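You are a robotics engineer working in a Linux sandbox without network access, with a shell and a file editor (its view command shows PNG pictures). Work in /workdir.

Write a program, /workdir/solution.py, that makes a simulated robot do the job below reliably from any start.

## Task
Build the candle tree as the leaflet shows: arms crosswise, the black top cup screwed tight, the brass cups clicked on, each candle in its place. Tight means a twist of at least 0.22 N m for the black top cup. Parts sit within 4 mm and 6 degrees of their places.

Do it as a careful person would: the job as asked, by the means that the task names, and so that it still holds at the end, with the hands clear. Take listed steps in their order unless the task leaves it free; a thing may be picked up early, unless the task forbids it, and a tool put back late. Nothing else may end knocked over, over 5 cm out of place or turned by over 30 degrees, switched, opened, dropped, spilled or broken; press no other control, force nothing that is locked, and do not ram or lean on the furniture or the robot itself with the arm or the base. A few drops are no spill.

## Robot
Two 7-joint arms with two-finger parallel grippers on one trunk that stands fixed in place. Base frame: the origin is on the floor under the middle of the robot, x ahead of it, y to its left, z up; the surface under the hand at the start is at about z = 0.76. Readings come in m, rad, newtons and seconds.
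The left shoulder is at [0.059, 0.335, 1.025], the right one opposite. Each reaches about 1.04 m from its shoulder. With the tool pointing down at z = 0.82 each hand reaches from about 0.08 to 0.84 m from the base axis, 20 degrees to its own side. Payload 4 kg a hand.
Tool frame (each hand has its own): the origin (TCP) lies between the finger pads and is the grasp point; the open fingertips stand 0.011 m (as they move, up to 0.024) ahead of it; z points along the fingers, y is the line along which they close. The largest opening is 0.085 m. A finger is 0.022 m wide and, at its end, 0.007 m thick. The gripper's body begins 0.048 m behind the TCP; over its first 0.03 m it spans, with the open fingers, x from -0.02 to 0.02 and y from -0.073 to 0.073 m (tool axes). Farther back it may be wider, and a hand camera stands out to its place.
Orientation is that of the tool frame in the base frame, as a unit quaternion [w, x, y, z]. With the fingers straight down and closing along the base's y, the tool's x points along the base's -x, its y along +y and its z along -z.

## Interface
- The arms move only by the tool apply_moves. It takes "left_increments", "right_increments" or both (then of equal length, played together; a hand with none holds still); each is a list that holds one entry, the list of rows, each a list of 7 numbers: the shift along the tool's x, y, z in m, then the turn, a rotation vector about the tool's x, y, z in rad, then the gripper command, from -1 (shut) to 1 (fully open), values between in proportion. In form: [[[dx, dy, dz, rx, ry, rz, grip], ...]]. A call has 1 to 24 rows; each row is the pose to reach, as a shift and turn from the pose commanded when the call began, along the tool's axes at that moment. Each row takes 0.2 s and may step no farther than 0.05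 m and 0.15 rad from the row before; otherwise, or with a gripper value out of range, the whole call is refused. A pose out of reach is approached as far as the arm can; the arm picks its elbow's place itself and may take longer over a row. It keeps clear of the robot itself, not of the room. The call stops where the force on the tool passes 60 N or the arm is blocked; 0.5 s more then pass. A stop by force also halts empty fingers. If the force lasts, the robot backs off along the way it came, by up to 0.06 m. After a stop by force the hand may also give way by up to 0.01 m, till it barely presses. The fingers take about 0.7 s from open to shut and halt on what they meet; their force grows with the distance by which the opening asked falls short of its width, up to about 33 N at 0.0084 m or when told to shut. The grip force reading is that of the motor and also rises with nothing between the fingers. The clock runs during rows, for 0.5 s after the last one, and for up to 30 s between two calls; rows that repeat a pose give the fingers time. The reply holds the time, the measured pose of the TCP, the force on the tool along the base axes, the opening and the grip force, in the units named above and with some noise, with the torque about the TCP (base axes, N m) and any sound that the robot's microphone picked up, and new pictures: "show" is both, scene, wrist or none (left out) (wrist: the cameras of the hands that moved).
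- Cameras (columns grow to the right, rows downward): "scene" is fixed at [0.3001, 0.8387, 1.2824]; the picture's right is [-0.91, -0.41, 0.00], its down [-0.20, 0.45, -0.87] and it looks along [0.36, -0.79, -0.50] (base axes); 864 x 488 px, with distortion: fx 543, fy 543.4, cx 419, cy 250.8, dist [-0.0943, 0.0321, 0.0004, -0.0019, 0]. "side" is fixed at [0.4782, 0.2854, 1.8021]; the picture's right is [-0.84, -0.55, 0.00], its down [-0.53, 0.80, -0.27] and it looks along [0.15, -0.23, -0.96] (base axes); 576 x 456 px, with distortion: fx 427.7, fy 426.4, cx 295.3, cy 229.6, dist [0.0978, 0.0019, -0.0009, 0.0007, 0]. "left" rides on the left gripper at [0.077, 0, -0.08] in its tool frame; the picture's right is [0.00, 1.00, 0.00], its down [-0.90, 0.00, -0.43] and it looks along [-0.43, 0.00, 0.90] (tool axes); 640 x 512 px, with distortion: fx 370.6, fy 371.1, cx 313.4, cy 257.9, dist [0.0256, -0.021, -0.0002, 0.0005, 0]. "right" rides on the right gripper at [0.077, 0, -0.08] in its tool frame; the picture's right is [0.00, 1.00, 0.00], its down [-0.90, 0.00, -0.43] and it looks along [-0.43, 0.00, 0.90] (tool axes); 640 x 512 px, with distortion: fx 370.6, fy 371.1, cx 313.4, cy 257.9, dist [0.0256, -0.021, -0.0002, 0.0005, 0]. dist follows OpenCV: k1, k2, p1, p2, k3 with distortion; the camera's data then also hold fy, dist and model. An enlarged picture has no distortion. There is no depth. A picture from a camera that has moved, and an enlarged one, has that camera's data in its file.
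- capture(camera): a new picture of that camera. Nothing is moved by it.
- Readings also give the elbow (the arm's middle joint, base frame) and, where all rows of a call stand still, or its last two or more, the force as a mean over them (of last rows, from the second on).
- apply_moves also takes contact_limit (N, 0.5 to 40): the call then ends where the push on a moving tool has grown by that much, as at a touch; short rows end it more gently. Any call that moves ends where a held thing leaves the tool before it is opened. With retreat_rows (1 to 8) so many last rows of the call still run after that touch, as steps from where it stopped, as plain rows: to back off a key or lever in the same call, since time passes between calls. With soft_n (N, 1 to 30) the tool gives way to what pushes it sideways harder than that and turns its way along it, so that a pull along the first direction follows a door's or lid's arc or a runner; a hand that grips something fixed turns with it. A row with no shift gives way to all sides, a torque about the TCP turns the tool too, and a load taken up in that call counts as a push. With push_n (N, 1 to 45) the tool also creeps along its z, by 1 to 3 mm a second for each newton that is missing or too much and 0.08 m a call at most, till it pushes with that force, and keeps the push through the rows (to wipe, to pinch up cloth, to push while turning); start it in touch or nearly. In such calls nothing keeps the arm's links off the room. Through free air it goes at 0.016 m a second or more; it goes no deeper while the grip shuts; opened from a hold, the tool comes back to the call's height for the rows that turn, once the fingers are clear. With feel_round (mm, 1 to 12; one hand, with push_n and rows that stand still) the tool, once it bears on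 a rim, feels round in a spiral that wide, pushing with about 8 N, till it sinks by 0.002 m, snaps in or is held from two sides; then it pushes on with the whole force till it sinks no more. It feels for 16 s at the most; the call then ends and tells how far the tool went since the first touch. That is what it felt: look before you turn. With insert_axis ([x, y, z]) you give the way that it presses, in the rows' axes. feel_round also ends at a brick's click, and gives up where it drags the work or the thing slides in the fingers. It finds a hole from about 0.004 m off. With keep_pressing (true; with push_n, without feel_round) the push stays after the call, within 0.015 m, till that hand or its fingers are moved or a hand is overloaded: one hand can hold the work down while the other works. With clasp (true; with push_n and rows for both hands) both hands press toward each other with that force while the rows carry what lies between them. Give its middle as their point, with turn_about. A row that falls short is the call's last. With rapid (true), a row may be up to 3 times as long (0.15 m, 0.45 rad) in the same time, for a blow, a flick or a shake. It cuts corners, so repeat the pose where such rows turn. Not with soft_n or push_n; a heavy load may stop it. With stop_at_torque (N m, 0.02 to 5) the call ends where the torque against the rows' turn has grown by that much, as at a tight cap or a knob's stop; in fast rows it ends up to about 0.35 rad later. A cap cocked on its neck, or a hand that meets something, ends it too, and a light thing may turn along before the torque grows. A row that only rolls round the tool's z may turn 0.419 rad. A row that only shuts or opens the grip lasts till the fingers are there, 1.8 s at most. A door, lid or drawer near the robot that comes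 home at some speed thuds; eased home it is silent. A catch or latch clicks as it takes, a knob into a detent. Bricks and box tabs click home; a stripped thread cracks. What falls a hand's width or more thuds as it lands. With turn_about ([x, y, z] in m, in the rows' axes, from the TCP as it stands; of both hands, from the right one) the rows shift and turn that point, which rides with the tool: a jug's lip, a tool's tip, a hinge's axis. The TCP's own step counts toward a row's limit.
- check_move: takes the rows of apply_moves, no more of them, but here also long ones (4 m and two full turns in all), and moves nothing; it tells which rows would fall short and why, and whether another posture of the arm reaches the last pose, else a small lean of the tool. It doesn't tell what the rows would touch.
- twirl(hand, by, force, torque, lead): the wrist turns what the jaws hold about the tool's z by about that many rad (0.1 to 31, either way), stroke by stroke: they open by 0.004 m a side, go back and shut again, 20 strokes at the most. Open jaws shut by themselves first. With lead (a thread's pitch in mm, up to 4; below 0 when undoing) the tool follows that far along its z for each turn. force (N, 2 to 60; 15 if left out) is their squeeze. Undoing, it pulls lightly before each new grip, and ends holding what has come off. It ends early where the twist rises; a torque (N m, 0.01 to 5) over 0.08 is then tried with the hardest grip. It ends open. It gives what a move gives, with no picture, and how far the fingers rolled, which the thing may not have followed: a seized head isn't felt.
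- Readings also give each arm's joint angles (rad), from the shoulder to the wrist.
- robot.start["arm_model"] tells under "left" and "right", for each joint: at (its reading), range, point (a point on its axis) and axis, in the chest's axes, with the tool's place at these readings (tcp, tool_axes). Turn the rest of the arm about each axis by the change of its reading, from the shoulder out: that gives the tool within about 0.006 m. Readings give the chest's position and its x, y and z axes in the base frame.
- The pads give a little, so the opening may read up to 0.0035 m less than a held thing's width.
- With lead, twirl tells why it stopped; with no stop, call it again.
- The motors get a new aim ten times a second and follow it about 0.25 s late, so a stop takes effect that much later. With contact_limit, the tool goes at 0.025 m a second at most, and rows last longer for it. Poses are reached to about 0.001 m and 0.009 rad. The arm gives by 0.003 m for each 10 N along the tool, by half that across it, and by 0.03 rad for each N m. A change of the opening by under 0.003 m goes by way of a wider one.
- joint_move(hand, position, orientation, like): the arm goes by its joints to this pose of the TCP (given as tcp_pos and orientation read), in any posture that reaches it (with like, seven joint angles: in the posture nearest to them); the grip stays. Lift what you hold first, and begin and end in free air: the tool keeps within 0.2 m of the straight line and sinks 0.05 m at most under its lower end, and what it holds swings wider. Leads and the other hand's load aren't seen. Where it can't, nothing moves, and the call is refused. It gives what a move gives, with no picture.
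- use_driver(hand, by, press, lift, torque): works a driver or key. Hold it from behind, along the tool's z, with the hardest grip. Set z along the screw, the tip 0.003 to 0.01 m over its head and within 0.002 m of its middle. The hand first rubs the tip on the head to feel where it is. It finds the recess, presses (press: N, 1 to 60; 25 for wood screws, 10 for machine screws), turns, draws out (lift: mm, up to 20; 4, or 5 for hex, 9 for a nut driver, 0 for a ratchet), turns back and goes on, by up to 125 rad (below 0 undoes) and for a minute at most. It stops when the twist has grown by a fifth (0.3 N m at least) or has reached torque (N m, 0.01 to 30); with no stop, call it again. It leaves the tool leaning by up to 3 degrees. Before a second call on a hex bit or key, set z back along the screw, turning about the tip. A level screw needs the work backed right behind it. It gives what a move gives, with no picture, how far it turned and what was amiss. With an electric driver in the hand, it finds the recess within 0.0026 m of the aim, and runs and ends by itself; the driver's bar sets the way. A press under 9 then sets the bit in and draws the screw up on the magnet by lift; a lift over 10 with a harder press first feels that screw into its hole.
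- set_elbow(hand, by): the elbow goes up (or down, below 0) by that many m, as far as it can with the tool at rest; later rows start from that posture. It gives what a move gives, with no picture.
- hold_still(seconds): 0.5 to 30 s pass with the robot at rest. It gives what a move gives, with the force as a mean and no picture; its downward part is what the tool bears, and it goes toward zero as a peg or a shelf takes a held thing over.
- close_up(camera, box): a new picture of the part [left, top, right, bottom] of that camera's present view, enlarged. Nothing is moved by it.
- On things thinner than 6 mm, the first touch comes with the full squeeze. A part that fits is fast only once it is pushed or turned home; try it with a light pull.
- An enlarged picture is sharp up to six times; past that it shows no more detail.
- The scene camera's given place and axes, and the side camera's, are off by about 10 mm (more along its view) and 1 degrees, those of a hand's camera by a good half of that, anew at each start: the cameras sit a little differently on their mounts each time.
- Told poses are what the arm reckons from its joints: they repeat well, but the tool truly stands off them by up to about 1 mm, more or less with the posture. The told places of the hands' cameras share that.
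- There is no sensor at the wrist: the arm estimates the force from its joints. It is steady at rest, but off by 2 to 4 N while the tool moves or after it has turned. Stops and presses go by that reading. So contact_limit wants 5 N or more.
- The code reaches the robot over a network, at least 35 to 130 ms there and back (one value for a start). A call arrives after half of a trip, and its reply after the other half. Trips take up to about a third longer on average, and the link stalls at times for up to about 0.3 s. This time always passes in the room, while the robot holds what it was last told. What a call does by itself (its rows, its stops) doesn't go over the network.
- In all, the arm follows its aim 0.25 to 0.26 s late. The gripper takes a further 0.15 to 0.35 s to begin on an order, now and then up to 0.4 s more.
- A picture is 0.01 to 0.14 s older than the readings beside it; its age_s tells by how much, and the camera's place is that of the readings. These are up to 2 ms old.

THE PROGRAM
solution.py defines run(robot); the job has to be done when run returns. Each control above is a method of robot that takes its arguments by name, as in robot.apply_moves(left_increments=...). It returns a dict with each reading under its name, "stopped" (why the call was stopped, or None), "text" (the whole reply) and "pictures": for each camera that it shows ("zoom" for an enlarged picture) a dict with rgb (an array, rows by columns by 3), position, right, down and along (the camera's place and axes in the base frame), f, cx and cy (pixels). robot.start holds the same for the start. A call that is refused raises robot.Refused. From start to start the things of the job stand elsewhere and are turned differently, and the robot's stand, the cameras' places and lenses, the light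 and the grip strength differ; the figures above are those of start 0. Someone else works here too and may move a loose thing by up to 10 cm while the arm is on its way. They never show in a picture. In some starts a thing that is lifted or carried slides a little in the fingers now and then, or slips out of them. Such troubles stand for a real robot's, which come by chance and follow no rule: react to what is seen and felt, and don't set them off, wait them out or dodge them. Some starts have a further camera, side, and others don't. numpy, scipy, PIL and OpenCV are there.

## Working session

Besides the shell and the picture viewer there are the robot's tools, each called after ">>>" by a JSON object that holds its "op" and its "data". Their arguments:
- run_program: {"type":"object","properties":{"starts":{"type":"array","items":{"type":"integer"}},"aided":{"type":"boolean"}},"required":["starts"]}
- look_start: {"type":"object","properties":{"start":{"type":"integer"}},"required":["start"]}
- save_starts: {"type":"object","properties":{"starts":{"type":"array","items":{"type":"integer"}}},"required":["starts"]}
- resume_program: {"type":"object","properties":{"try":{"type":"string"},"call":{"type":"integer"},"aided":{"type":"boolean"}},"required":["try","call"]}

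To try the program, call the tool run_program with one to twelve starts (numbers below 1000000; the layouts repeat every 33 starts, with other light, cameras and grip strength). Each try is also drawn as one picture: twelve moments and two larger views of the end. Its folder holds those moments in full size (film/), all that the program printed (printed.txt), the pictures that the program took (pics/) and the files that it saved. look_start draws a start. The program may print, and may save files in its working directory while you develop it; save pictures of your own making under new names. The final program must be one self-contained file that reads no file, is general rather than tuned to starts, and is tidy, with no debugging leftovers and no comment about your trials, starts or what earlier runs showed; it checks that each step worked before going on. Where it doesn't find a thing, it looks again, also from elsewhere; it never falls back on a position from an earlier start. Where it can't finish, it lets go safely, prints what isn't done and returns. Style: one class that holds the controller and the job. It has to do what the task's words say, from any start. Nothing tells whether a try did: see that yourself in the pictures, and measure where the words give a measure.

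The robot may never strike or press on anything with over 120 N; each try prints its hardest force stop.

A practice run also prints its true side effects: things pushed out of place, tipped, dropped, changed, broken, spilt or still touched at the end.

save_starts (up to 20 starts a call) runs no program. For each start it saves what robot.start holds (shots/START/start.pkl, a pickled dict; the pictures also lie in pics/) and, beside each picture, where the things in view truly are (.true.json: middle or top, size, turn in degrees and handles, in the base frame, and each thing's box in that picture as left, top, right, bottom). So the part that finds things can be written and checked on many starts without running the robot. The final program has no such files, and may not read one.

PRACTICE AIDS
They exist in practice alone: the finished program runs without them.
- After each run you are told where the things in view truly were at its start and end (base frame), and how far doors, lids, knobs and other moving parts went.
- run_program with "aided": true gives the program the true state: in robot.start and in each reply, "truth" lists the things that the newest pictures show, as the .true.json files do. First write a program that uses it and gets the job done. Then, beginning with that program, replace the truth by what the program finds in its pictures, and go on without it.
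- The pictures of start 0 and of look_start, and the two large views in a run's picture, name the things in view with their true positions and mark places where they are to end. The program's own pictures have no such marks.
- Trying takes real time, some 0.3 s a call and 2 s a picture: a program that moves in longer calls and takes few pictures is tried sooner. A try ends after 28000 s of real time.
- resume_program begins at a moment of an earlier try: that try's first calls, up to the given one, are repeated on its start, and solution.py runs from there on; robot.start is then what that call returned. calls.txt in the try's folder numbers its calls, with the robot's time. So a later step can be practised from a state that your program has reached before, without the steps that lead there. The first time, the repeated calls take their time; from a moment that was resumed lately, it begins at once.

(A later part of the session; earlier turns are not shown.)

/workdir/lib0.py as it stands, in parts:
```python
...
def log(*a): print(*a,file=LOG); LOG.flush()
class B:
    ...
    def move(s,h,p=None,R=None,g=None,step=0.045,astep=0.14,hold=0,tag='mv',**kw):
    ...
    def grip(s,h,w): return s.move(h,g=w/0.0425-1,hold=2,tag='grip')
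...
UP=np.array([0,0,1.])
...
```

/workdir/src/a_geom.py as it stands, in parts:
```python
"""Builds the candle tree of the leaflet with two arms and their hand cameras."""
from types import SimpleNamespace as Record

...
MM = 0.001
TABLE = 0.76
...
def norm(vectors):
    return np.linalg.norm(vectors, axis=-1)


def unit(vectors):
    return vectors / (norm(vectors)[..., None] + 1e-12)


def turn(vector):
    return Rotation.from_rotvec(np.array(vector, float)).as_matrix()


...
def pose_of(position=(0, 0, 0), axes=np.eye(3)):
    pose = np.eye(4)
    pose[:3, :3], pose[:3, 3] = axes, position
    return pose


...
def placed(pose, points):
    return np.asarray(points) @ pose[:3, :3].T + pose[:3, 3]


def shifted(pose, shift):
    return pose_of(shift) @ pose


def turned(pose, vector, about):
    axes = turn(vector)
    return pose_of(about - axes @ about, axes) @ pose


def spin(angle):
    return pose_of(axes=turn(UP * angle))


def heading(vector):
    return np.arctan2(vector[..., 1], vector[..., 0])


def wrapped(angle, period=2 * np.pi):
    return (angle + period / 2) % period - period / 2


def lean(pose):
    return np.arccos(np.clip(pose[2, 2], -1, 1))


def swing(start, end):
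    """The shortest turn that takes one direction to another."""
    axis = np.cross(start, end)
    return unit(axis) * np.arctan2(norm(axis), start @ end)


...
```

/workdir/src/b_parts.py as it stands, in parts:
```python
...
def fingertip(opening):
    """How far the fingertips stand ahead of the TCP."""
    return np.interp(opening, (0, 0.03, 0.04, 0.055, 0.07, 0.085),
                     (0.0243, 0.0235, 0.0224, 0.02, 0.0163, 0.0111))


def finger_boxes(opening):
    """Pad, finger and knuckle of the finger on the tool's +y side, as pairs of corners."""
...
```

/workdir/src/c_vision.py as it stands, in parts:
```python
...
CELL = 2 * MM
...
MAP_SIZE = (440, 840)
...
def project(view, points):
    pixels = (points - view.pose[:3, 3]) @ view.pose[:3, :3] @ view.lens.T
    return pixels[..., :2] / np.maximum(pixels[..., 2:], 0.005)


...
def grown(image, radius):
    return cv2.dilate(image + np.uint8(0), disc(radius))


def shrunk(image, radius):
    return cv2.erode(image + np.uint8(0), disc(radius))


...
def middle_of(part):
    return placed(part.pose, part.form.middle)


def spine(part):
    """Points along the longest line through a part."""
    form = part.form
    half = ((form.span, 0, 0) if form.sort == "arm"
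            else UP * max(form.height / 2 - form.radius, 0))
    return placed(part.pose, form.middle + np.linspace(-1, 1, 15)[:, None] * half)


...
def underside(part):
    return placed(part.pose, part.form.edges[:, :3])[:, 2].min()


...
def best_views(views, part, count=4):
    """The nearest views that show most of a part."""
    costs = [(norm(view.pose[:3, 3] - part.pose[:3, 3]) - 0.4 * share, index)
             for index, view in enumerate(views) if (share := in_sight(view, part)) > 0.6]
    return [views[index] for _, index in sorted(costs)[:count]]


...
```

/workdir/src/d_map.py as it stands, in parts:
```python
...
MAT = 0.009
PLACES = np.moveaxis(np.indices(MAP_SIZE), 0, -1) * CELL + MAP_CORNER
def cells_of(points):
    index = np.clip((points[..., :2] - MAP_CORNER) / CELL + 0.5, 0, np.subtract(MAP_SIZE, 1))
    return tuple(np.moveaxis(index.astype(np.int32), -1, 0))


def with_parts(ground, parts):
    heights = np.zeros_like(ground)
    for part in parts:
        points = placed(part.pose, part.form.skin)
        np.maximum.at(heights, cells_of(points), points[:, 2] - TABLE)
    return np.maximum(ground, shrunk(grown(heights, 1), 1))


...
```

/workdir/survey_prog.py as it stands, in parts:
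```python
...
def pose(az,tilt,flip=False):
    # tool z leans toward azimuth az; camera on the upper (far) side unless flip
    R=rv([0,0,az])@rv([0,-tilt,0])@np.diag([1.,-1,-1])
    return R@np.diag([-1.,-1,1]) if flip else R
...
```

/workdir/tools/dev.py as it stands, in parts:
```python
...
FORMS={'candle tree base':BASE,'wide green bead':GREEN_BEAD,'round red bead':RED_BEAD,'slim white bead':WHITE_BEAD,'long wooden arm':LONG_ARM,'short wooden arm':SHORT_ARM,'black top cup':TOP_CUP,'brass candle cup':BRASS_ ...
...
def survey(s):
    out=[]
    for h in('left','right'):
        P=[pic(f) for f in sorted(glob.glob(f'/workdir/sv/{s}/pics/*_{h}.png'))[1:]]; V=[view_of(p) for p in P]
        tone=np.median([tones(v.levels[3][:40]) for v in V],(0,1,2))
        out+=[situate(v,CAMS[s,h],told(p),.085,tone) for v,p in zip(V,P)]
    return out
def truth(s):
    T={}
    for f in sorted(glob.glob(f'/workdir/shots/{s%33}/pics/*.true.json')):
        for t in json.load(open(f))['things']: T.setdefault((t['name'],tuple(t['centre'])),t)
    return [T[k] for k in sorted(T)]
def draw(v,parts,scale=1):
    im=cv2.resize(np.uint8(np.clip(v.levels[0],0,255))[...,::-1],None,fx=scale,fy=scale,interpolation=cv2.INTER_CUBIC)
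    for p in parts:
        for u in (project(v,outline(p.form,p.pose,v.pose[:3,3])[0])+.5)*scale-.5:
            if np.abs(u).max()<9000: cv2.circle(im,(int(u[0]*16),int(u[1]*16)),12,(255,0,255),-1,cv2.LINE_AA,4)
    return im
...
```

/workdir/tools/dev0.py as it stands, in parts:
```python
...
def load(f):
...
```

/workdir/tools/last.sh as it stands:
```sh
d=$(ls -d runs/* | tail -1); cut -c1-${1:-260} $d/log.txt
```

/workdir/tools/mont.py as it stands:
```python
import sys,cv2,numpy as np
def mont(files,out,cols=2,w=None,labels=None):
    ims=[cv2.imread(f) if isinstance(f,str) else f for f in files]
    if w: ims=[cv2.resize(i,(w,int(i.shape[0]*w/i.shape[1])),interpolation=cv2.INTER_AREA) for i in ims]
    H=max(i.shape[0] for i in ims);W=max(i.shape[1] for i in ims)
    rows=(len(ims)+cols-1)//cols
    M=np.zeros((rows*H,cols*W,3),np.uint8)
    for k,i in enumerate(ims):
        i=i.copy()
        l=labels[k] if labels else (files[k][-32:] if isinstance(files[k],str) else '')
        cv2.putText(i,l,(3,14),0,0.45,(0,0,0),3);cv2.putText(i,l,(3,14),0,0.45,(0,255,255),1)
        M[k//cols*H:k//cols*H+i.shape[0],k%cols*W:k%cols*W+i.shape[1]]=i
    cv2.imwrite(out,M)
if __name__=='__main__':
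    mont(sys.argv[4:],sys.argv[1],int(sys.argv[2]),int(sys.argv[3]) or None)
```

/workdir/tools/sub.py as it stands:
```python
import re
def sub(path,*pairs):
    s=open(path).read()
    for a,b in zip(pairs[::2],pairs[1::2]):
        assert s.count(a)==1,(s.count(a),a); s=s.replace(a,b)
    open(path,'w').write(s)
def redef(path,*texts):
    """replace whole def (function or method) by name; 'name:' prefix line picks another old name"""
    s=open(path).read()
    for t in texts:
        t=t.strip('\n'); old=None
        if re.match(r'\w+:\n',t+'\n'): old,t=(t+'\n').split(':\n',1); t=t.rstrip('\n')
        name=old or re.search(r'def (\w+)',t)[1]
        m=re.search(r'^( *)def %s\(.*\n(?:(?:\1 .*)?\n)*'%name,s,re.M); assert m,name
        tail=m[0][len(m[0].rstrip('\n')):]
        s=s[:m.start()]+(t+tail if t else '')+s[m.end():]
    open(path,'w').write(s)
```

View /workdir/v/a.png

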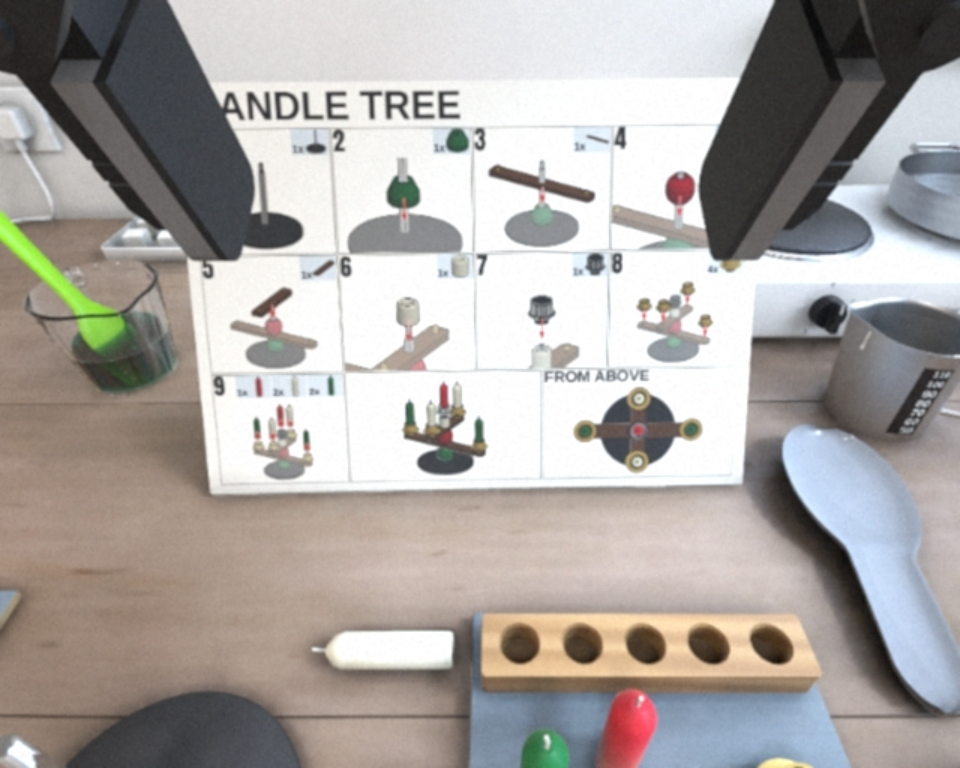

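```bash
cd /workdir && cut -c1-330 runs/020_start21/log.txt
```

```text
mv e=0.6/0.006 r t 269.9 p [0.5562, 0.11, 0.9943] F [-0.8, 1.0, 0.4] T [-0.16, -0.28, -0.18] w 0.05 0.1  
jm r t 273.9 p [0.5572, 0.104, 0.9959] F [0.4, 0.6, -1.1] T [0.15, 0.0, -0.05] w 0.05 0.1  
mv e=0.3/0.007 r t 274.7 p [0.5567, 0.1041, 0.9958] F [-0.4, 0.9, -0.3] T [0.08, -0.12, -0.21] w 0.05 0.0  
mv e=0.3/0.004 r t 276.6 p [0.5569, 0.1039, 0.9357] F [-0.6, 1.1, 0.7] T [-0.07, -0.18, -0.07] w 0.05 0.0  
open F [-0.2, 1.1, 0.7] T [-0.07, -0.15, -0.03] [('candl', [0.556, 0.11, 0.831], -117.0), ('black', [0.556, 0.11, 0.91], -138.0)]
grip e=1.0/0.004 r t 279.9 p [0.5579, 0.1042, 0.9358] F [2.8, 1.9, 0.8] T [-0.06, -0.11, -0.04] w 0.0281 29.8  
shut F [2.8, 1.9, 0.6] T [-0.05, -0.11, -0.03] [('candl', [0.556, 0.11, 0.831], -117.0), ('black', [0.556, 0.11, 0.91], -138.0)]
arc -1.00 r t 286.3 p [0.5508, 0.1119, 0.9348] F [2.9, -0.3, 0.3] T [-0.08, -0.15, 0.22] w 0.0281 29.7  
turned F [2.9, -0.5, 0.1] T [-0.09, -0.21, 0.25] [('candl', [0.556, 0.11, 0.831], -117.0), ('black', [0.556, 0.11, 0.91], 107.0)]
grip e=0.3/0.007 r t 289.4 p [0.5503, 0.1119, 0.9358] F [0.4, 0.1, 0.0] T [-0.1, -0.09, 0.19] w 0.04 0.0  
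arc 1.00 r t 293.1 p [0.5566, 0.1039, 0.9353] F [-0.4, -0.8, -0.3] T [0.21, 0.0, -0.1] w 0.04 0.0  
grip e=0.9/0.007 r t 294.9 p [0.5577, 0.1038, 0.9355] F [1.7, -0.2, 0.2] T [0.15, -0.19, -0.11] w 0.0278 29.7  
shut F [1.7, -0.1, 0.2] T [0.13, -0.17, -0.13] [('candl', [0.556, 0.11, 0.831], -117.0), ('black', [0.556, 0.11, 0.91], 107.0)]
arc -1.00 r t 303.0 p [0.5504, 0.1118, 0.9346] F [1.2, 0.8, -0.8] T [-0.17, 0.16, 0.22] w 0.0274 29.9  
turned F [0.2, 0.6, -1.8] T [-0.12, 0.18, 0.26] [('candl', [0.556, 0.11, 0.831], -117.0), ('black', [0.556, 0.11, 0.909], -9.0)]
grip e=0.7/0.002 r t 306.8 p [0.5504, 0.1119, 0.9353] F [0.7, -0.1, -0.2] T [-0.23, 0.05, 0.2] w 0.0403 0.1  
arc 1.00 r t 310.5 p [0.5563, 0.1036, 0.9362] F [0.8, 0.9, -1.3] T [-0.05, 0.18, 0.08] w 0.0403 0.1  
grip e=0.9/0.011 r t 312.1 p [0.5578, 0.1037, 0.936] F [1.7, 1.4, -0.2] T [-0.08, -0.23, -0.06] w 0.0263 29.4  
shut F [1.6, 1.3, -0.4] T [-0.05, -0.22, -0.07] [('candl', [0.556, 0.11, 0.831], -117.0), ('black', [0.556, 0.11, 0.909], -8.0)]
arc -1.00 r t 320.3 p [0.5505, 0.1119, 0.9351] F [1.0, -0.8, 0.3] T [-0.12, 0.15, 0.18] w 0.0263 29.5  
turned F [0.7, -0.8, 0.1] T [-0.15, 0.12, 0.18] [('candl', [0.556, 0.11, 0.831], -117.0), ('black', [0.556, 0.11, 0.909], -123.0)]
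grip e=0.4/0.002 r t 323.9 p [0.55, 0.1116, 0.9356] F [1.0, -1.1, 1.2] T [0.03, 0.27, 0.16] w 0.04 0.1  
arc 1.00 r t 327.6 p [0.5568, 0.1039, 0.9348] F [1.5, 0.6, -0.5] T [-0.05, 0.34, 0.12] w 0.04 0.1  
grip e=0.7/0.002 r t 329.2 p [0.5577, 0.1041, 0.936] F [3.1, 0.6, 0.1] T [0.07, 0.14, 0.03] w 0.0274 30.4  
shut F [3.3, 0.7, 0.2] T [0.06, 0.14, 0.02] [('candl', [0.556, 0.11, 0.831], -117.0), ('black', [0.556, 0.11, 0.909], -123.0)]
arc -1.00 r t 332.9 p [0.5552, 0.1049, 0.9357] F [2.2, -1.1, 0.7] T [-0.01, 0.09, -0.11] w 0.0263 29.5 stopped in row 6 (right hand): the torque grew by the amount asked; the commanded pose is now the measured one 
stopped in row 6 (right hand): the torque grew by the amount asked; the commanded pose is now the measured one
turned F [1.6, -1.2, 0.6] T [-0.04, 0.1, -0.06] [('candl', [0.556, 0.109, 0.831], -117.0), ('black', [0.556, 0.109, 0.909], -148.0)]
arc 0.43 r t 335.7 p [0.5551, 0.105, 0.9358] F [4.8, 1.3, -0.8] T [-0.03, 0.14, 0.44] w 0.0263 29.7  
more F [4.7, 1.3, -0.8] T [0.0, 0.14, 0.43] [('candl', [0.556, 0.109, 0.831], -117.0), ('black', [0.556, 0.109, 0.909], -148.0)]
arc 0.40 r t 338.7 p [0.555, 0.1047, 0.9357] F [4.1, 0.3, 0.7] T [-0.06, 0.08, 0.41] w 0.0266 29.6  
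more F [4.2, 0.9, 0.8] T [-0.17, 0.08, 0.39] [('candl', [0.556, 0.109, 0.831], -118.0), ('black', [0.556, 0.109, 0.909], -149.0)]
arc 0.37 r t 341.6 p [0.5544, 0.1041, 0.9357] F [2.8, -1.7, 0.4] T [-0.08, -0.16, 0.35] w 0.0266 29.6  
more F [2.8, -1.3, 0.4] T [-0.18, -0.17, 0.35] [('candl', [0.556, 0.108, 0.831], -119.0), ('black', [0.556, 0.108, 0.909], -150.0)]
arc 0.34 r t 344.5 p [0.5537, 0.1042, 0.9358] F [1.4, -0.8, 0.4] T [-0.27, -0.1, 0.35] w 0.0266 29.7  
more F [1.3, -0.6, -0.1] T [-0.27, -0.16, 0.25] [('candl', [0.555, 0.108, 0.831], -120.0), ('black', [0.555, 0.108, 0.909], -152.0)]
arc 0.31 r t 347.4 p [0.553, 0.1043, 0.9356] F [0.5, -2.6, 0.0] T [-0.15, -0.12, 0.58] w 0.0266 29.3  
more F [0.7, -3.1, 0.4] T [-0.08, -0.02, 0.6] [('candl', [0.554, 0.108, 0.831], -121.0), ('black', [0.554, 0.108, 0.909], -153.0)]
arc 0.28 r t 350.2 p [0.5525, 0.1047, 0.9356] F [0.4, -3.3, 1.4] T [-0.15, 0.05, 0.62] w 0.0266 29.7  
more F [0.1, -3.4, 1.9] T [-0.11, 0.03, 0.59] [('candl', [0.554, 0.108, 0.831], -122.0), ('black', [0.554, 0.108, 0.909], -154.0)]
arc 0.25 r t 352.9 p [0.5519, 0.1053, 0.9356] F [0.4, -2.4, 0.6] T [0.02, 0.02, 0.54] w 0.0266 29.8  
more F [-0.1, -1.8, 0.3] T [0.0, -0.06, 0.47] [('candl', [0.553, 0.109, 0.831], -124.0), ('black', [0.553, 0.109, 0.909], -155.0)]
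arc 0.22 r t 355.6 p [0.5519, 0.1057, 0.9356] F [-1.3, -0.3, 0.4] T [-0.07, 0.07, 0.59] w 0.0274 29.6  
more F [-2.2, 0.2, 0.4] T [-0.04, 0.09, 0.5] [('candl', [0.553, 0.109, 0.831], -124.0), ('black', [0.553, 0.109, 0.909], -155.0)]
grip e=0.1/0.004 r t 358.9 p [0.5524, 0.1051, 0.9359] F [1.4, -0.1, 0.1] T [-0.19, 0.1, 0.21] w 0.0403 0.1  
open F [1.7, -0.4, 0.2] T [-0.17, 0.16, 0.21] [('candl', [0.553, 0.109, 0.831], -124.0), ('black', [0.553, 0.109, 0.909], -155.0)]
```

```bash
cd /workdir && grep -h -B4 -A7 "snap" runs/015_start21/log.txt | cut -c1-420 | head -40; cp lib0.py solution.py && cat >> solution.py <<'E'
def run(robot):
    b=B(robot); h='right'; b.g[h]=0.05/.0425-1
    b.move(h,b.p[h]+UP*.06)
    for rows in ([[0,0,-.05,0,0,0,1]],[[0,0,-.05,0,0,0,1],[0,0,-.6,0,0,0,1],[0,0,-.05,0,0,0,1]],[[0,0,0,0,0,k,1] for k in (1,2,3,4,5)],[[0,0,0,0,0,-k,1] for k in (1,2,3,4,5)],[[*(b.R[h].T@(b.p['left']-b.p[h])),0,0,0,1]],[[*(b.R[h].T@([.1,0,.95]-b.p[h])),0,0,0,1]]):
        t=time.time(); r=robot.check_move(right_increments=[[[float(x) for x in r] for r in rows]]); log(round(time.time()-t,2),{k:v for k,v in r.items() if k!='truth'})
    b.grip(h,0.02); b.move(h,b.p[h]-UP*.07,contact_limit=6); log(b.last['text'])
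    p=robot.capture(camera=h)['pictures'][h]; log({k:(v.tolist() if hasattr(v,'tolist') else v) for k,v in p.items() if k!='rgb'})
E
```

```text
[([0.644, 0.065, 0.848], 0, [0.833, 0.863])]
mv e=6.6/0.011 r t 299.6 p [0.6368, 0.0547, 0.8656] F [-0.1, 0.8, -0.5] T [0.0, -0.14, -0.03] w 0.0263 30.0 stopped in row 7 (right hand): the force on the tool changed by as much as was asked; the commanded pose now l 
mv e=2.4/0.029 r t 305.5 p [0.6355, 0.0531, 0.8644] F [-1.0, 2.4, 0.9] T [-0.17, -0.06, -0.14] w 0.0263 29.9 stopped in row 3 (right hand): it sank and bears again, or is held from two sides; the commanded pose is now t ['the right tool went since the first touch: [-0.0011, -0.0015, -0.0011]']
[([0.643, 0.064, 0.841], 1, [0.825, 0.857])]
mv e=4.1/0.025 r t 311.7 p [0.6357, 0.0531, 0.8603] F [0.2, 0.7, 0.9] T [-0.07, -0.03, -0.16] w 0.0263 29.7 stopped in row 3 (right hand): it sank and bears again, or is held from two sides; the commanded pose is now t ['the right tool went since the first touch: [0.0002, -0.0002, -0.0041]', 'heard: snap']
[([0.643, 0.064, 0.837], 2, [0.821, 0.853])]
mv e=5.3/0.017 r t 314.3 p [0.6392, 0.0513, 0.8568] F [-3.2, -5.5, 17.0] T [-0.01, 0.02, -0.06] w 0.0263 29.9  
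[([0.647, 0.062, 0.834], 2, [0.818, 0.85])]
[([0.56, 0.108, 0.834], 4, [0.759, 0.909])]
mv e=1.1/0.002 r t 316.1 p [0.6395, 0.0514, 0.8567] F [-2.8, -4.8, 17.0] T [-0.18, 0.02, -0.16] w 0.0263 29.7  
mv e=1.9/0.002 r t 317.3 p [0.6393, 0.0518, 0.857] F [-2.0, -4.2, 16.6] T [-0.32, 0.02, -0.12] w 0.0263 29.8  
mv e=2.6/0.003 r t 318.6 p [0.639, 0.0521, 0.8573] F [-3.2, -4.1, 15.0] T [-0.2, -0.03, -0.12] w 0.0263 29.9  
```

>>> {"op": "resume_program", "data": {"try": "012_start21", "call": 96, "aided": true}}

```text
start 21: the program ran to its end; ended at 276 s after 10 calls; force stops 0; side effects: tree top is still touched; picture: runs/021_start21/film.png
truly, at the start (base frame, m): candle tree base middle [0.556, 0.11, 0.831], turned -117.0 degrees; wide green bead middle [0.58, 0.501, 0.775], turned -160.0 degrees; round red bead middle [0.485, 0.342, 0.787], turned -7.0 degrees; slim white bead middle [0.551, 0.274, 0.782], turned -73.0 degrees; long wooden arm middle [0.595, 0.39, 0.786], turned 0.0 degrees; short wooden arm middle [0.595, 0.335, 0.786], turned 0.0 degrees; green taper candle middle [0.643, -0.275, 0.807], turned 104.0 degrees; green taper candle middle [0.563, -0.177, 0.807], turned 159.0 degrees; white taper candle middle [0.622, -0.2, 0.807], turned -77.0 degrees; white taper candle middle [0.473, -0.245, 0.807], turned -171.0 degrees; red taper candle middle [0.534, -0.075, 0.798], turned -59.0 degrees; black top cup middle [0.584, -0.044, 0.775], turned -177.0 degrees; brass candle cup middle [0.452, -0.172, 0.777], turned -36.0 degrees; brass candle cup middle [0.647, -0.028, 0.775], turned -2.0 degrees; brass candle cup middle [0.552, -0.265, 0.784], turned -92.0 degrees; brass candle cup middle [0.468, -0.029, 0.775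], turned 116.0 degrees
truly, at the end (base frame, m): candle tree base middle [0.556, 0.11, 0.831], turned -117.0 degrees; wide green bead middle [0.555, 0.11, 0.797], turned -160.0 degrees; round red bead middle [0.557, 0.11, 0.84], turned -47.0 degrees; slim white bead middle [0.497, 0.273, 0.782], turned -112.0 degrees; long wooden arm middle [0.556, 0.11, 0.821], turned -27.0 degrees; short wooden arm middle [0.556, 0.11, 0.867], turned -117.0 degrees; green taper candle middle [0.643, -0.275, 0.807], turned 104.0 degrees; green taper candle middle [0.563, -0.177, 0.807], turned 159.0 degrees; white taper candle middle [0.622, -0.2, 0.807], turned -77.0 degrees; white taper candle middle [0.473, -0.245, 0.807], turned -171.0 degrees; red taper candle middle [0.534, -0.075, 0.798], turned -59.0 degrees; black top cup middle [0.556, 0.11, 0.91], turned -138.0 degrees; brass candle cup middle [0.452, -0.172, 0.777], turned -36.0 degrees; brass candle cup middle [0.647, -0.028, 0.775], turned -2.0 degrees; brass candle cup middle [0.552, -0.265, 0.784], turned -92.0 degrees; brass candle cup middle [0.468, -0.029, 0.775], turned 116.0 degrees
```

```bash
cd /workdir && sh tools/last.sh 900
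```

```text
mv e=0.5/0.004 r t 269.9 p [0.5565, 0.1101, 0.9944] F [-0.7, 1.1, 0.2] T [-0.14, -0.29, -0.14] w 0.05 0.1  
0.55 {'stopped': None, 'text': 'every row is in reach', 'every row is in reach': '', 'pictures': {}}
1.14 {'stopped': None, 'text': 'right hand would fall short: row 2, 3 (row 2: joint 4, 6 at its end (1 is at the shoulder); short by 0.532 m and 0.017 rad; another posture of the arm reaches the last pose)', 'right hand would fall short': 'row 2, 3 (row 2: joint 4, 6 at its end (1 is at the shoulder); short by 0.532 m and 0.017 rad; another posture of the arm reaches the last pose)', 'pictures': {}}
1.58 {'stopped': None, 'text': 'right hand would fall short: row 4, 5 (row 4: joint 7 at its end (1 is at the shoulder); short by 0.002 m and 0.628 rad; another posture of the arm reaches the last pose)', 'right hand would fall short': 'row 4, 5 (row 4: joint 7 at its end (1 is at the shoulder); short by 0.002 m and 0.628 rad; another posture of the arm reaches the last pose)', 'pictures': {}}
1.08 {'stopped': None, 'text': 'right hand would fall short: row 4, 5 (row 4: joint 7 at its end (1 is at the shoulder); short by 0.0 m and 0.646 rad; another posture of the arm reaches the last pose)', 'right hand would fall short': 'row 4, 5 (row 4: joint 7 at its end (1 is at the shoulder); short by 0.0 m and 0.646 rad; another posture of the arm reaches the last pose)', 'pictures': {}}
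0.59 {'stopped': None, 'text': 'right hand would fall short: row 1 (row 1: joint 4 at its end (1 is at the shoulder); short by 0.303 m and 0.0 rad; no clear posture reaches the last pose from here)', 'right hand would fall short': 'row 1 (row 1: joint 4 at its end (1 is at the shoulder); short by 0.303 m and 0.0 rad; no clear posture reaches the last pose from here)', 'pictures': {}}
0.25 {'stopped': None, 'text': 'every row is in reach', 'every row is in reach': '', 'pictures': {}}
grip e=0.2/0.004 r t 272.7 p [0.5565, 0.1102, 0.9949] F [-0.5, 1.2, -0.8] T [-0.19, -0.3, -0.06] w 0.02 0.1  
mv e=25.3/0.006 r t 275.6 p [0.5565, 0.1098, 0.9501] F [-1.1, -1.6, 1.5] T [0.34, 0.01, 0.04] w 0.02 0.0 stopped in row 2 (right hand): the force on the tool changed by as much as was asked; the commanded pose now l 
t: 275.6
left_tcp_pos: [0.4513, 0.4502, 0.9994]
left_orientation: [0.003, 0.969, 0.001, 0.247]
left_contact_force: [1.6, 1.2, 0.7]
left_torque: [-0.32, 0.17, -0.14]
left_width: 0.0422
left_grasp_force: 0.1
left_joint angles: [0.96, -0.023, 1.445, 2.162, -0.393, 0.572, 0.778]
left_elbow: [0.0669, 0.3389, 1.446]
right_tcp_pos: [0.5565, 0.1098, 0.9501]
right_orientation: [0.007, 0.934, 0.356, 0.011]
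right_contact_force: [-1.1, -1.6, 1.5]
right_torque: [0.34, 0.01, 0.04]
right_width: 0.02
right_grasp_force: 0.0
right_joint angles: [0.698, 0.963, -0.124, 0.63, 0.124, 1.536, -0.044]
right_elbow: [0.328, -0.1119, 1.2652]
right joints allow a turn about the tool's z of: [3.142, -3.316]
chest position: [-0.0002, -0.0002, 1.0247]
chest axes: [[1.0, 0.0, 0.0], [0.0, 1.0, 0.0], [0.0, 0.0, 1.0]]
stopped in row 2 (right hand): the force on the tool changed by as much as was asked; the commanded pose now lies on the row's line, as far along as the tool got
{'position': [0.6115, 0.1625, 1.0302], 'right': [0.6652, -0.7463, 0.0227], 'down': [-0.6852, -0.5981, 0.4157], 'along': [-0.2967, -0.292, -0.9092], 'f': 370.6, 'cx': 313.4, 'cy': 257.9, 'fy': 371.1, 'dist': [0.0256, -0.021, -0.0002, 0.0005, 0.0], 'model': 'radial', 'age_s': 0.043}
```

```bash
cd /workdir && cat > src/e_plan.py <<'E'
from d_map import *  #-


# ---------------------------------------------------------------------------------------------
# Planning
# ---------------------------------------------------------------------------------------------

SHOULDERS = {"left": np.array([0.06, 0.335, 1.025]), "right": np.array([0.06, -0.335, 1.025])}
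UPPER_ARM, FOREARM, WRIST_TO_TOOL = 0.4208, 0.3143, 0.3095
WIDE_OPEN, HALF_PAD = 0.085, 0.011
SPINS = np.array([spin(angle) for angle in np.arange(24) * np.pi / 12])
HAND_BOXES = [((-0.02, -0.04, -0.078), (0.02, 0.04, -0.048)),
              ((-0.036, -0.04, -0.165), (0.036, 0.04, -0.082)),
              ((-0.042, -0.042, -0.36), (0.042, 0.042, -0.165)),
              ((0.064, -0.013, -0.118), (0.099, 0.013, -0.082)),
              ((0.036, -0.012, -0.13), (0.07, 0.012, -0.105)),
              ((-0.055, -0.017, -0.122), (-0.036, 0.017, -0.084)),
              ((0.036, -0.045, -0.165), (0.08, 0.045, -0.143))]


def facing(azimuth, tilt):
    """Tool axes with the camera on the side of an azimuth and the fingers tilted toward it."""
    return turn(UP * azimuth) @ turn((0, -tilt, 0)) @ np.diag([1.0, -1, -1])


def bearing(side, points):
    return heading(points - SHOULDERS[side])


def twist_of(side, tools):
    """How far the wrist is rolled from having its camera on the side away from the shoulder."""
    ahead = np.arctan2(tools[..., 1, 0] + tools[..., 0, 1], tools[..., 0, 0] - tools[..., 1, 1])
    return wrapped(ahead - bearing(side, tools[..., :3, 3]))


def strain(side, tools):
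    """How awkward tool poses, and the way straight up from them, are for an arm."""
    pointing, twist = tools[..., :3, 2], np.abs(twist_of(side, tools))
    cost = np.where((twist > 2.6) | (pointing[..., 2] > -0.28), np.inf, 0.15 * twist ** 2)
    for height in (tools[..., 2, 3], np.maximum(tools[..., 2, 3] + 0.05, TABLE + 0.17)):
        wrist = tools[..., :3, 3] + UP * (height - tools[..., 2, 3])[..., None]
        reach = wrist - WRIST_TO_TOOL * pointing - SHOULDERS[side]
        far, along = norm(reach), unit(reach)
        inner = np.clip((FOREARM ** 2 + far ** 2 - UPPER_ARM ** 2) / (2 * FOREARM * far), -1, 1)
        upward = unit(UP - along * along[..., 2:]) * np.sqrt(1 - inner ** 2)[..., None]
        bend = np.arccos(np.clip(((along * inner[..., None] - upward) * pointing).sum(-1), -1, 1))
        cost = (cost + np.interp(far, (0.27, 0.36, 0.68, 0.725), (1, 0, 0, 1), np.inf, np.inf)
                + np.interp(bend, (0, 0.4, 1.6, 1.92), (0.4, 0, 0, 1), right=np.inf))
    return cost


def box_skin(boxes, step):
    skins = []
    for low, high in boxes:
        counts = np.int32(np.ceil(np.subtract(high, low) / step)) + 1
        grid = np.stack(np.meshgrid(*map(np.linspace, low, high, counts)), -1).reshape(-1, 3)
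        skins.append(grid[((grid == low) | (grid == high)).any(1)])
    return np.vstack(skins)


def hand_skin(opening, width):
    """Points on the fingers as they shut from an opening to a width, and on the rest of a hand."""
    *finger, knuckle = finger_boxes(opening)
    finger = box_skin(finger, 0.0056) + UP * (fingertip(width) - fingertip(opening))
    knuckle = box_skin([knuckle], 0.014)
    return (np.r_[finger, finger * (1, -1, 1)],
            np.r_[knuckle, knuckle * (1, -1, 1), box_skin(HAND_BOXES, 0.016)])


def gape(form):
    """The opening with which the fingers come down on a part."""
    return max(form.width + 0.013, 2 * form.radius + 0.008)


def scene_of(ground, parts):
    """The heights that fingers, the hand's body and a travelling hand have to stay over."""
    heights = with_parts(ground, parts) + np.float32(TABLE)
    spread = {radius: grown(heights, radius) for radius in (1, 2, 4, 7, 11)}
    return Record(heights=heights, travel=spread[11] + 0.022,
                  fingers=np.dstack([spread[radius] + 0.001 for radius in (1, 2, 4, 7)]),
                  body=np.dstack([spread[radius] + 0.0015 * radius for radius in (4, 7, 11)]))


def crowding(scene, tools, form):
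    """How near tool poses come to other things; infinite where they touch."""
    cost = np.zeros(len(tools))
    checks = zip(hand_skin(gape(form), form.width), (scene.fingers, scene.body),
                 ((np.inf, 3, 1, 0.3), (np.inf, 1.5, 0.4)))
    for points, heights, fines in checks:
        for index in np.flatnonzero(np.isfinite(cost)):
            at = placed(tools[index], points)
            cost[index] += np.where((heights[cells_of(at)] > at[:, 2:]).any(0), fines, 0).max()
    return cost


def grips(form):
    """Ways to hold a part, as tool poses in its frame, and what speaks against each."""
    lows, best_tilt = {"bead": ((2.5, 5), 0.65), "arm": ((1.8,), 0.55), "cup": ((14.5,), 0.55),
                       "candle": ((32, 42, 23), 0.25)}[form.sort]
    if form.reversible:
        lows = (10, 4)
    poses, costs = [], []
    for tilt in (0, 0.3, -0.3, 0.55, -0.55, 0.78, -0.78, 1, -1, 1.25, -1.25, 1.57, -1.57):
        offsets = ((0, 22, -22, 40, -40, 0.7 * form.span / MM, -0.7 * form.span / MM)
                   if form.sort == "arm" else np.unique(-np.sign(tilt) * np.array([0, 4.5, 8])))
        for (rank, low), offset in product(enumerate(lows), offsets):
            axes = facing(0, tilt)
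            touch = offset * MM, 0, low * MM + HALF_PAD * np.abs(axes[2]).sum()
            poses.append(pose_of(touch - axes[:, 2] * (fingertip(form.width) - HALF_PAD), axes))
            costs.append(abs(tilt - best_tilt) + 0.2 * rank
                         + abs(offset) * (0.015 if form.sort == "arm" else 0.12))
    return np.array(poses), np.array(costs)


def symmetries(form):
    """The turns of a part that leave it as it looks."""
    if form.sort == "arm":
        return SPINS[::12]
    over = turned(np.eye(4), (np.pi, 0, 0), form.middle)
    return np.r_[SPINS, over @ SPINS] if form.reversible else SPINS


def rated(scene, tools, form):
    """For each arm the cost of each tool pose."""
    strains = {side: strain(side, tools) for side in SHOULDERS}
    cost = np.minimum(*strains.values())
    within_reach = np.isfinite(cost)
    cost[within_reach] = crowding(scene, tools[within_reach], form)
    return {side: cost + strains[side] for side in SHOULDERS}


def transfers(scene, part, goals):
    """Ways to take a part and set it down in one of some poses, best first."""
    poses, costs = grips(part.form)
    picks = part.pose @ symmetries(part.form) @ poses[:, None]
    at_pick = rated(scene, picks, part.form)
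    found = []
    for index in np.flatnonzero(np.isfinite(np.minimum(*at_pick.values())).any(1)):
        at_goal = rated(scene, goals @ poses[index], part.form)
        for side in SHOULDERS:
            rolls = twist_of(side, picks[index])[:, None] - twist_of(side, goals @ poses[index])
            total = costs[index] + at_pick[side][index][:, None] + at_goal[side] + 0.1 * abs(rolls)
            pick, goal = np.unravel_index(total.argmin(), total.shape)
            if np.isfinite(total[pick, goal]):
                found.append(Record(cost=total[pick, goal], side=side, part=part, goal=goals[goal],
                                    grip=poses[index], pick=picks[index, pick]))
    return sorted(found, key=lambda each: each.cost)


def raised(scene, tool, points, least=0.0):
    """A tool pose, lifted till the points that ride with it are clear of everything."""
    at = placed(tool, points)
    return shifted(tool, UP * max(least, (scene.travel[cells_of(at)] - at[:, 2]).max()))


def route(scene, side, start, end, points):
    """Poses that lead up, over everything in the way, and down again."""
    def tip_of(tool):
        return swing(-UP, tool[:3, 2])

    way = []
    for share in np.linspace(0, 1, 29):
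        position, tip, twist = ((1 - share) * one + share * other for one, other in (
            (start[:3, 3], end[:3, 3]), (tip_of(start), tip_of(end)),
            (twist_of(side, start), twist_of(side, end))))
        tool = pose_of(position, turn(tip) @ facing(bearing(side, position) + twist, 0))
        way.append(raised(scene, tool, points))
    needs = np.array([tool[2, 3] for tool in way])
    needs = np.array([needs[max(k - 3, 0):k + 4].max() for k in range(0, len(way), 4)])
    arch = np.minimum(np.maximum.accumulate(needs), np.maximum.accumulate(needs[::-1])[::-1])
    way = [shifted(tool, UP * (height - tool[2, 3])) for tool, height in zip(way[::4], arch)]
    return way + [end]


def free_spots(scene, area, part, centre):
    """Level places with room all round, near a part but apart from it and from the tree."""
    uneven = grown(scene.heights, 1) - shrunk(scene.heights, 1) > 0.002
    room, airy = (CELL * cv2.distanceTransform(np.uint8(~mask), cv2.DIST_L2, 5)
                  for mask in (uneven, scene.heights > TABLE + MAT + 0.002))
    away = norm(PLACES - middle_of(part)[:2])
    merit = (np.minimum(room, 0.05) + np.minimum(airy, 0.09) - 0.08 * away
             - 0.3 * np.maximum(PLACES[..., 0] - 0.6, 0))
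    merit[~(shrunk(area, 10) > 0) | (np.minimum(room, airy) < 0.022) | (away < 0.03)
          | (norm(PLACES - centre[:2]) < 0.15)] = -1
    spots = []
    while len(spots) < 5 and merit.max() > -1:
        cell = np.unravel_index(merit.argmax(), MAP_SIZE)
        spots.append(np.r_[PLACES[cell], scene.heights[cell]])
        merit[norm(PLACES - PLACES[cell]) < 0.06] = -1
    return spots


def resting_poses(scene, form, spot, lying):
    """Poses in which a part stands on a level place, or lies on it crosswise to the robot."""
    poses = pose_of(spot) @ SPINS
    if lying:
        tip = np.pi / 2 + (np.arctan2(form.radius - 0.014, 0.018) if form.sort == "cup" else 0)
        tipped = [pose_of(spot, turn((side * tip, 0, 0))) @ pose_of(-form.middle) for side in (1, -1)]
        sunk = spot[2] - underside(Record(form=form, pose=tipped[0]))
        poses = np.vstack([shifted(pose, UP * sunk) @ SPINS for pose in tipped])
    under = [cells_of(placed(pose, form.edges[::5, :3])) for pose in poses]
    return poses[[scene.fingers[cells][:, 2].max() - scene.heights[cells].min() < 0.003
                  for cells in under]]


def places_on_tree():
    """The leaflet's steps: for each part its pose on the base and how far it sinks into place."""
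    def place(form, x, y, z, depth, angle=0.0):
        return Record(form=form, local=pose_of(np.array([x, y, z]) * MM) @ spin(angle),
                      depth=depth * MM, filled=False)

    studs = [(98, 0, 62), (-98, 0, 62), (0, 60, 108), (0, -60, 108)]
    return [[place(GREEN_BEAD, 0, 0, 22, 120)],
            [place(LONG_ARM, 0, 0, 52, 90)],
            [place(RED_BEAD, 0, 0, 62, 80)],
            [place(SHORT_ARM, 0, 0, 98, 44, np.pi / 2)],
            [place(WHITE_BEAD, 0, 0, 108, 34)],
            [place(TOP_CUP, 0, 0, 134, 8)],
            [place(BRASS_CUP, *stud, 8) for stud in studs],
            [place(GREEN_CANDLE if x else WHITE_CANDLE, x, y, z + 12, 18) for x, y, z in studs]
            + [place(RED_CANDLE, 0, 0, 146, 18)]]
E
sed -i 's/^from types import SimpleNamespace as Record/from itertools import product\nfrom types import SimpleNamespace as Record/' src/a_geom.py
cat > tools/dry.py <<'E'
from dev import *
from multiprocessing import Pool
BY={f.name:f for f in FORMS.values()}
def sn(f): return f.name[0]+f.name[1]+f.name.split()[-1][:2]
def one(s):
    g,area,P=pickle.load(open(f'world/{s}.pkl','rb')); P=[Record(form=BY[n],pose=p) for n,p in P]
    for p in P:
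        if lean(p.pose)<.12 and p.form.sort!='arm': p.pose=turned(p.pose,swing(p.pose[:3,2],UP),middle_of(p))
        p.pose=shifted(p.pose,UP*max(0,TABLE+(MAT if underside(p)>TABLE+.006 else 0)-underside(p)))
    base=P.pop(0); yaw=np.radians([t for t in truth(s) if 'base' in t['name']][0]['yaw']); t0=time.time()
    def room(T): return min(.06,min(norm((spine(Record(form=LONG_ARM,pose=T))[:,None]-spine(p))[...,:2]).min()-.021-p.form.radius for p in P if p.form.sort in('cup','candle')))+.02*abs(T[1,0])
    T=base.pose=max([pose_of((*base.pose[:2,3],TABLE))@spin(yaw+a) for a in (0,np.pi/2)],key=room); built=[base]; out=['%d room %.0f:'%(s,room(T)*1e3)]
    for step in places_on_tree():
        for pl in sorted(step,key=lambda pl:-norm((T@pl.local)[:2,3]-(0,-.2))):
            for k in range(3):
                W=sorted([w for p in P if p.form is pl.form for w in transfers(scene_of(g,built+[q for q in P if q is not p]),p,T@pl.local@symmetries(p.form)[:24])[:1]],key=lambda w:w.cost)
                if W:
                    w=W[0]; out.append('%s %s%.1f/%+.0f'%(sn(pl.form),w.side[0],w.cost,10*np.arcsin(w.grip[0,2]))+'!'*(w.cost>5).item()); P=[q for q in P if q is not w.part]; break
                p=[p for p in P if p.form is pl.form][0]; sc=scene_of(g,built+[q for q in P if q is not p]); w=None
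                for lying in (0,1):
                    for spot in free_spots(sc,area,p,T[:3,3]):
                        G=resting_poses(sc,p.form,spot,lying)
                        if not w and len(G): w=(transfers(sc,p,G) or [None])[0]
                if not w: out.append('**%s STUCK**'%sn(pl.form)); P=[q for q in P if q is not p]; break
                out.append('[%s %.0f>%.0f %.1f]'%(sn(pl.form),np.degrees(lean(p.pose)),np.degrees(lean(w.goal)),w.cost)); p.pose=w.goal
            built.append(Record(form=pl.form,pose=T@pl.local))
    if len(sys.argv)==1: out=[o for o in out if any(c in o for c in '![*:')]
    return ' '.join(out)+' %.0fs'%(time.time()-t0)
if __name__=='__main__':
    for r in Pool(2).imap(one,[int(a) for a in sys.argv[1:]] or range(33)): print(r,flush=True)
E
python tools/dry.py 0 21
```

```text
0 room 1: grbe r0.4/+10 loar l0.9/+10 rebe l0.4/+10 shar r0.4/+6 whbe l0.4/+6 blcu l2.2/+13 brcu r0.6/+10 brcu l0.6/+6 brcu r0.1/+6 brcu r8.0/+3! grca l0.8/+6 whca l0.3/+6 reca l0.3/+6 **whca STUCK** **grca STUCK** 4s
21 room 60: grbe l0.6/+10 loar l2.3/+6 rebe r0.4/+10 shar l0.9/+6 whbe r0.2/+6 blcu l0.7/+0 brcu r0.2/+6 brcu l0.5/+6 brcu r0.8/+3 brcu l0.7/+0 grca l0.1/+3 whca l0.1/+3 reca l0.1/+3 whca r0.1/+3 grca r0.1/+3 6s
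```

```bash
cd /workdir && python tools/dry.py
```

```text
0 room 1: brcu r8.0/+3! **whca STUCK** **grca STUCK** 4s
1 room 60: [brcu 0>0 0.1] [brcu 0>0 0.1] [brcu 0>0 0.1] 6s
2 room 53: **grca STUCK** 4s
3 room 80: 3s
4 room 57: 5s
5 room 66: 4s
6 room 60: 6s
7 room 80: **shar STUCK** [whca 90>90 6.1] 5s
8 room 39: 5s
9 room 44: **loar STUCK** **shar STUCK** [brcu 51>0 0.7] [brcu 0>0 0.1] [brcu 0>0 0.1] 7s
10 room 63: 5s
11 room 33: **whca STUCK** 5s
12 room 55: **reca STUCK** 4s
13 room 80: **loar STUCK** **rebe STUCK** **whca STUCK** 5s
14 room 66: **whca STUCK** 5s
15 room 63: **blcu STUCK** 5s
16 room 79: **reca STUCK** **grca STUCK** 5s
17 room 56: **whca STUCK** 5s
18 room 19: [brcu 0>0 0.2] [brcu 0>0 0.1] [brcu 0>0 0.1] 5s
19 room 8: 5s
20 room 80: 5s
21 room 60: 6s
22 room 30: **shar STUCK** 5s
23 room 46: **grca STUCK** 4s
24 room 4: [whca 90>90 4.1] **grca STUCK** 5s
25 room 50: [loar 5>0 0.9] **shar STUCK** **reca STUCK** 5s
26 room 53: **loar STUCK** [grca 90>90 5.9] 5s
27 room 51: [reca 90>90 4.1] 5s
28 room 66: **loar STUCK** [grca 90>90 6.3] 5s
29 room 70: **whca STUCK** 5s
30 room 42: **reca STUCK** **grca STUCK** 4s
31 room 68: 5s
32 room 62: [reca 90>90 3.4] [reca 90>90 2.2] **grca STUCK** 5s
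```

```bash
cd /workdir && python - <<'E'
import sys; sys.path.insert(0,'tools')
from sub import *
sub('tools/dry.py',"if not w: out.append('**%s STUCK**'%sn(pl.form));","if not w: diag(s,sc,p); out.append('**%s STUCK**'%sn(pl.form));",
"def one(s):","""def diag(s,sc,p):
    picks=(p.pose@symmetries(p.form)@grips(p.form)[0][:,None]).reshape(-1,4,4); picks=picks[picks[:,2,2]<-.28]
    r=np.isfinite(np.minimum(strain('left',picks),strain('right',picks))); c=np.isfinite(crowding(sc,picks,p.form))
    V=survey(s); v=best_views(V,p)[0]; k=1 if p.form.sort=='arm' else 1.8
    im=cv2.getRectSubPix(draw(v,[p],k),(240,240),tuple(map(float,project(v,middle_of(p))*k)))
    h=cv2.applyColorMap(np.uint8(np.sqrt(np.clip((sc.heights-TABLE)/.12,0,1))*255),cv2.COLORMAP_TURBO); i,j=cells_of(middle_of(p)); n=int(136/k)
    h=cv2.resize(cv2.getRectSubPix(h,(n,n),(float(j),float(i))),(240,240),interpolation=0)[::-1,::-1]
    mont([np.hstack([im,h])],'v/stuck_%02d_%s_%d.png'%(s,sn(p.form),j),1,None,['%d %s reach %d clear %d both %d %s'%(s,sn(p.form),r.sum(),c.sum(),(r&c).sum(),middle_of(p))])
def one(s):""")
E
rm -f v/stuck*; python tools/dry.py >/dev/null; python -c "
import sys,glob,cv2; sys.path.insert(0,'tools'); from mont import mont
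mont([cv2.imread(f) for f in sorted(glob.glob('v/stuck*'))],'v/a.png',4)"
```

```text
(no output)
```

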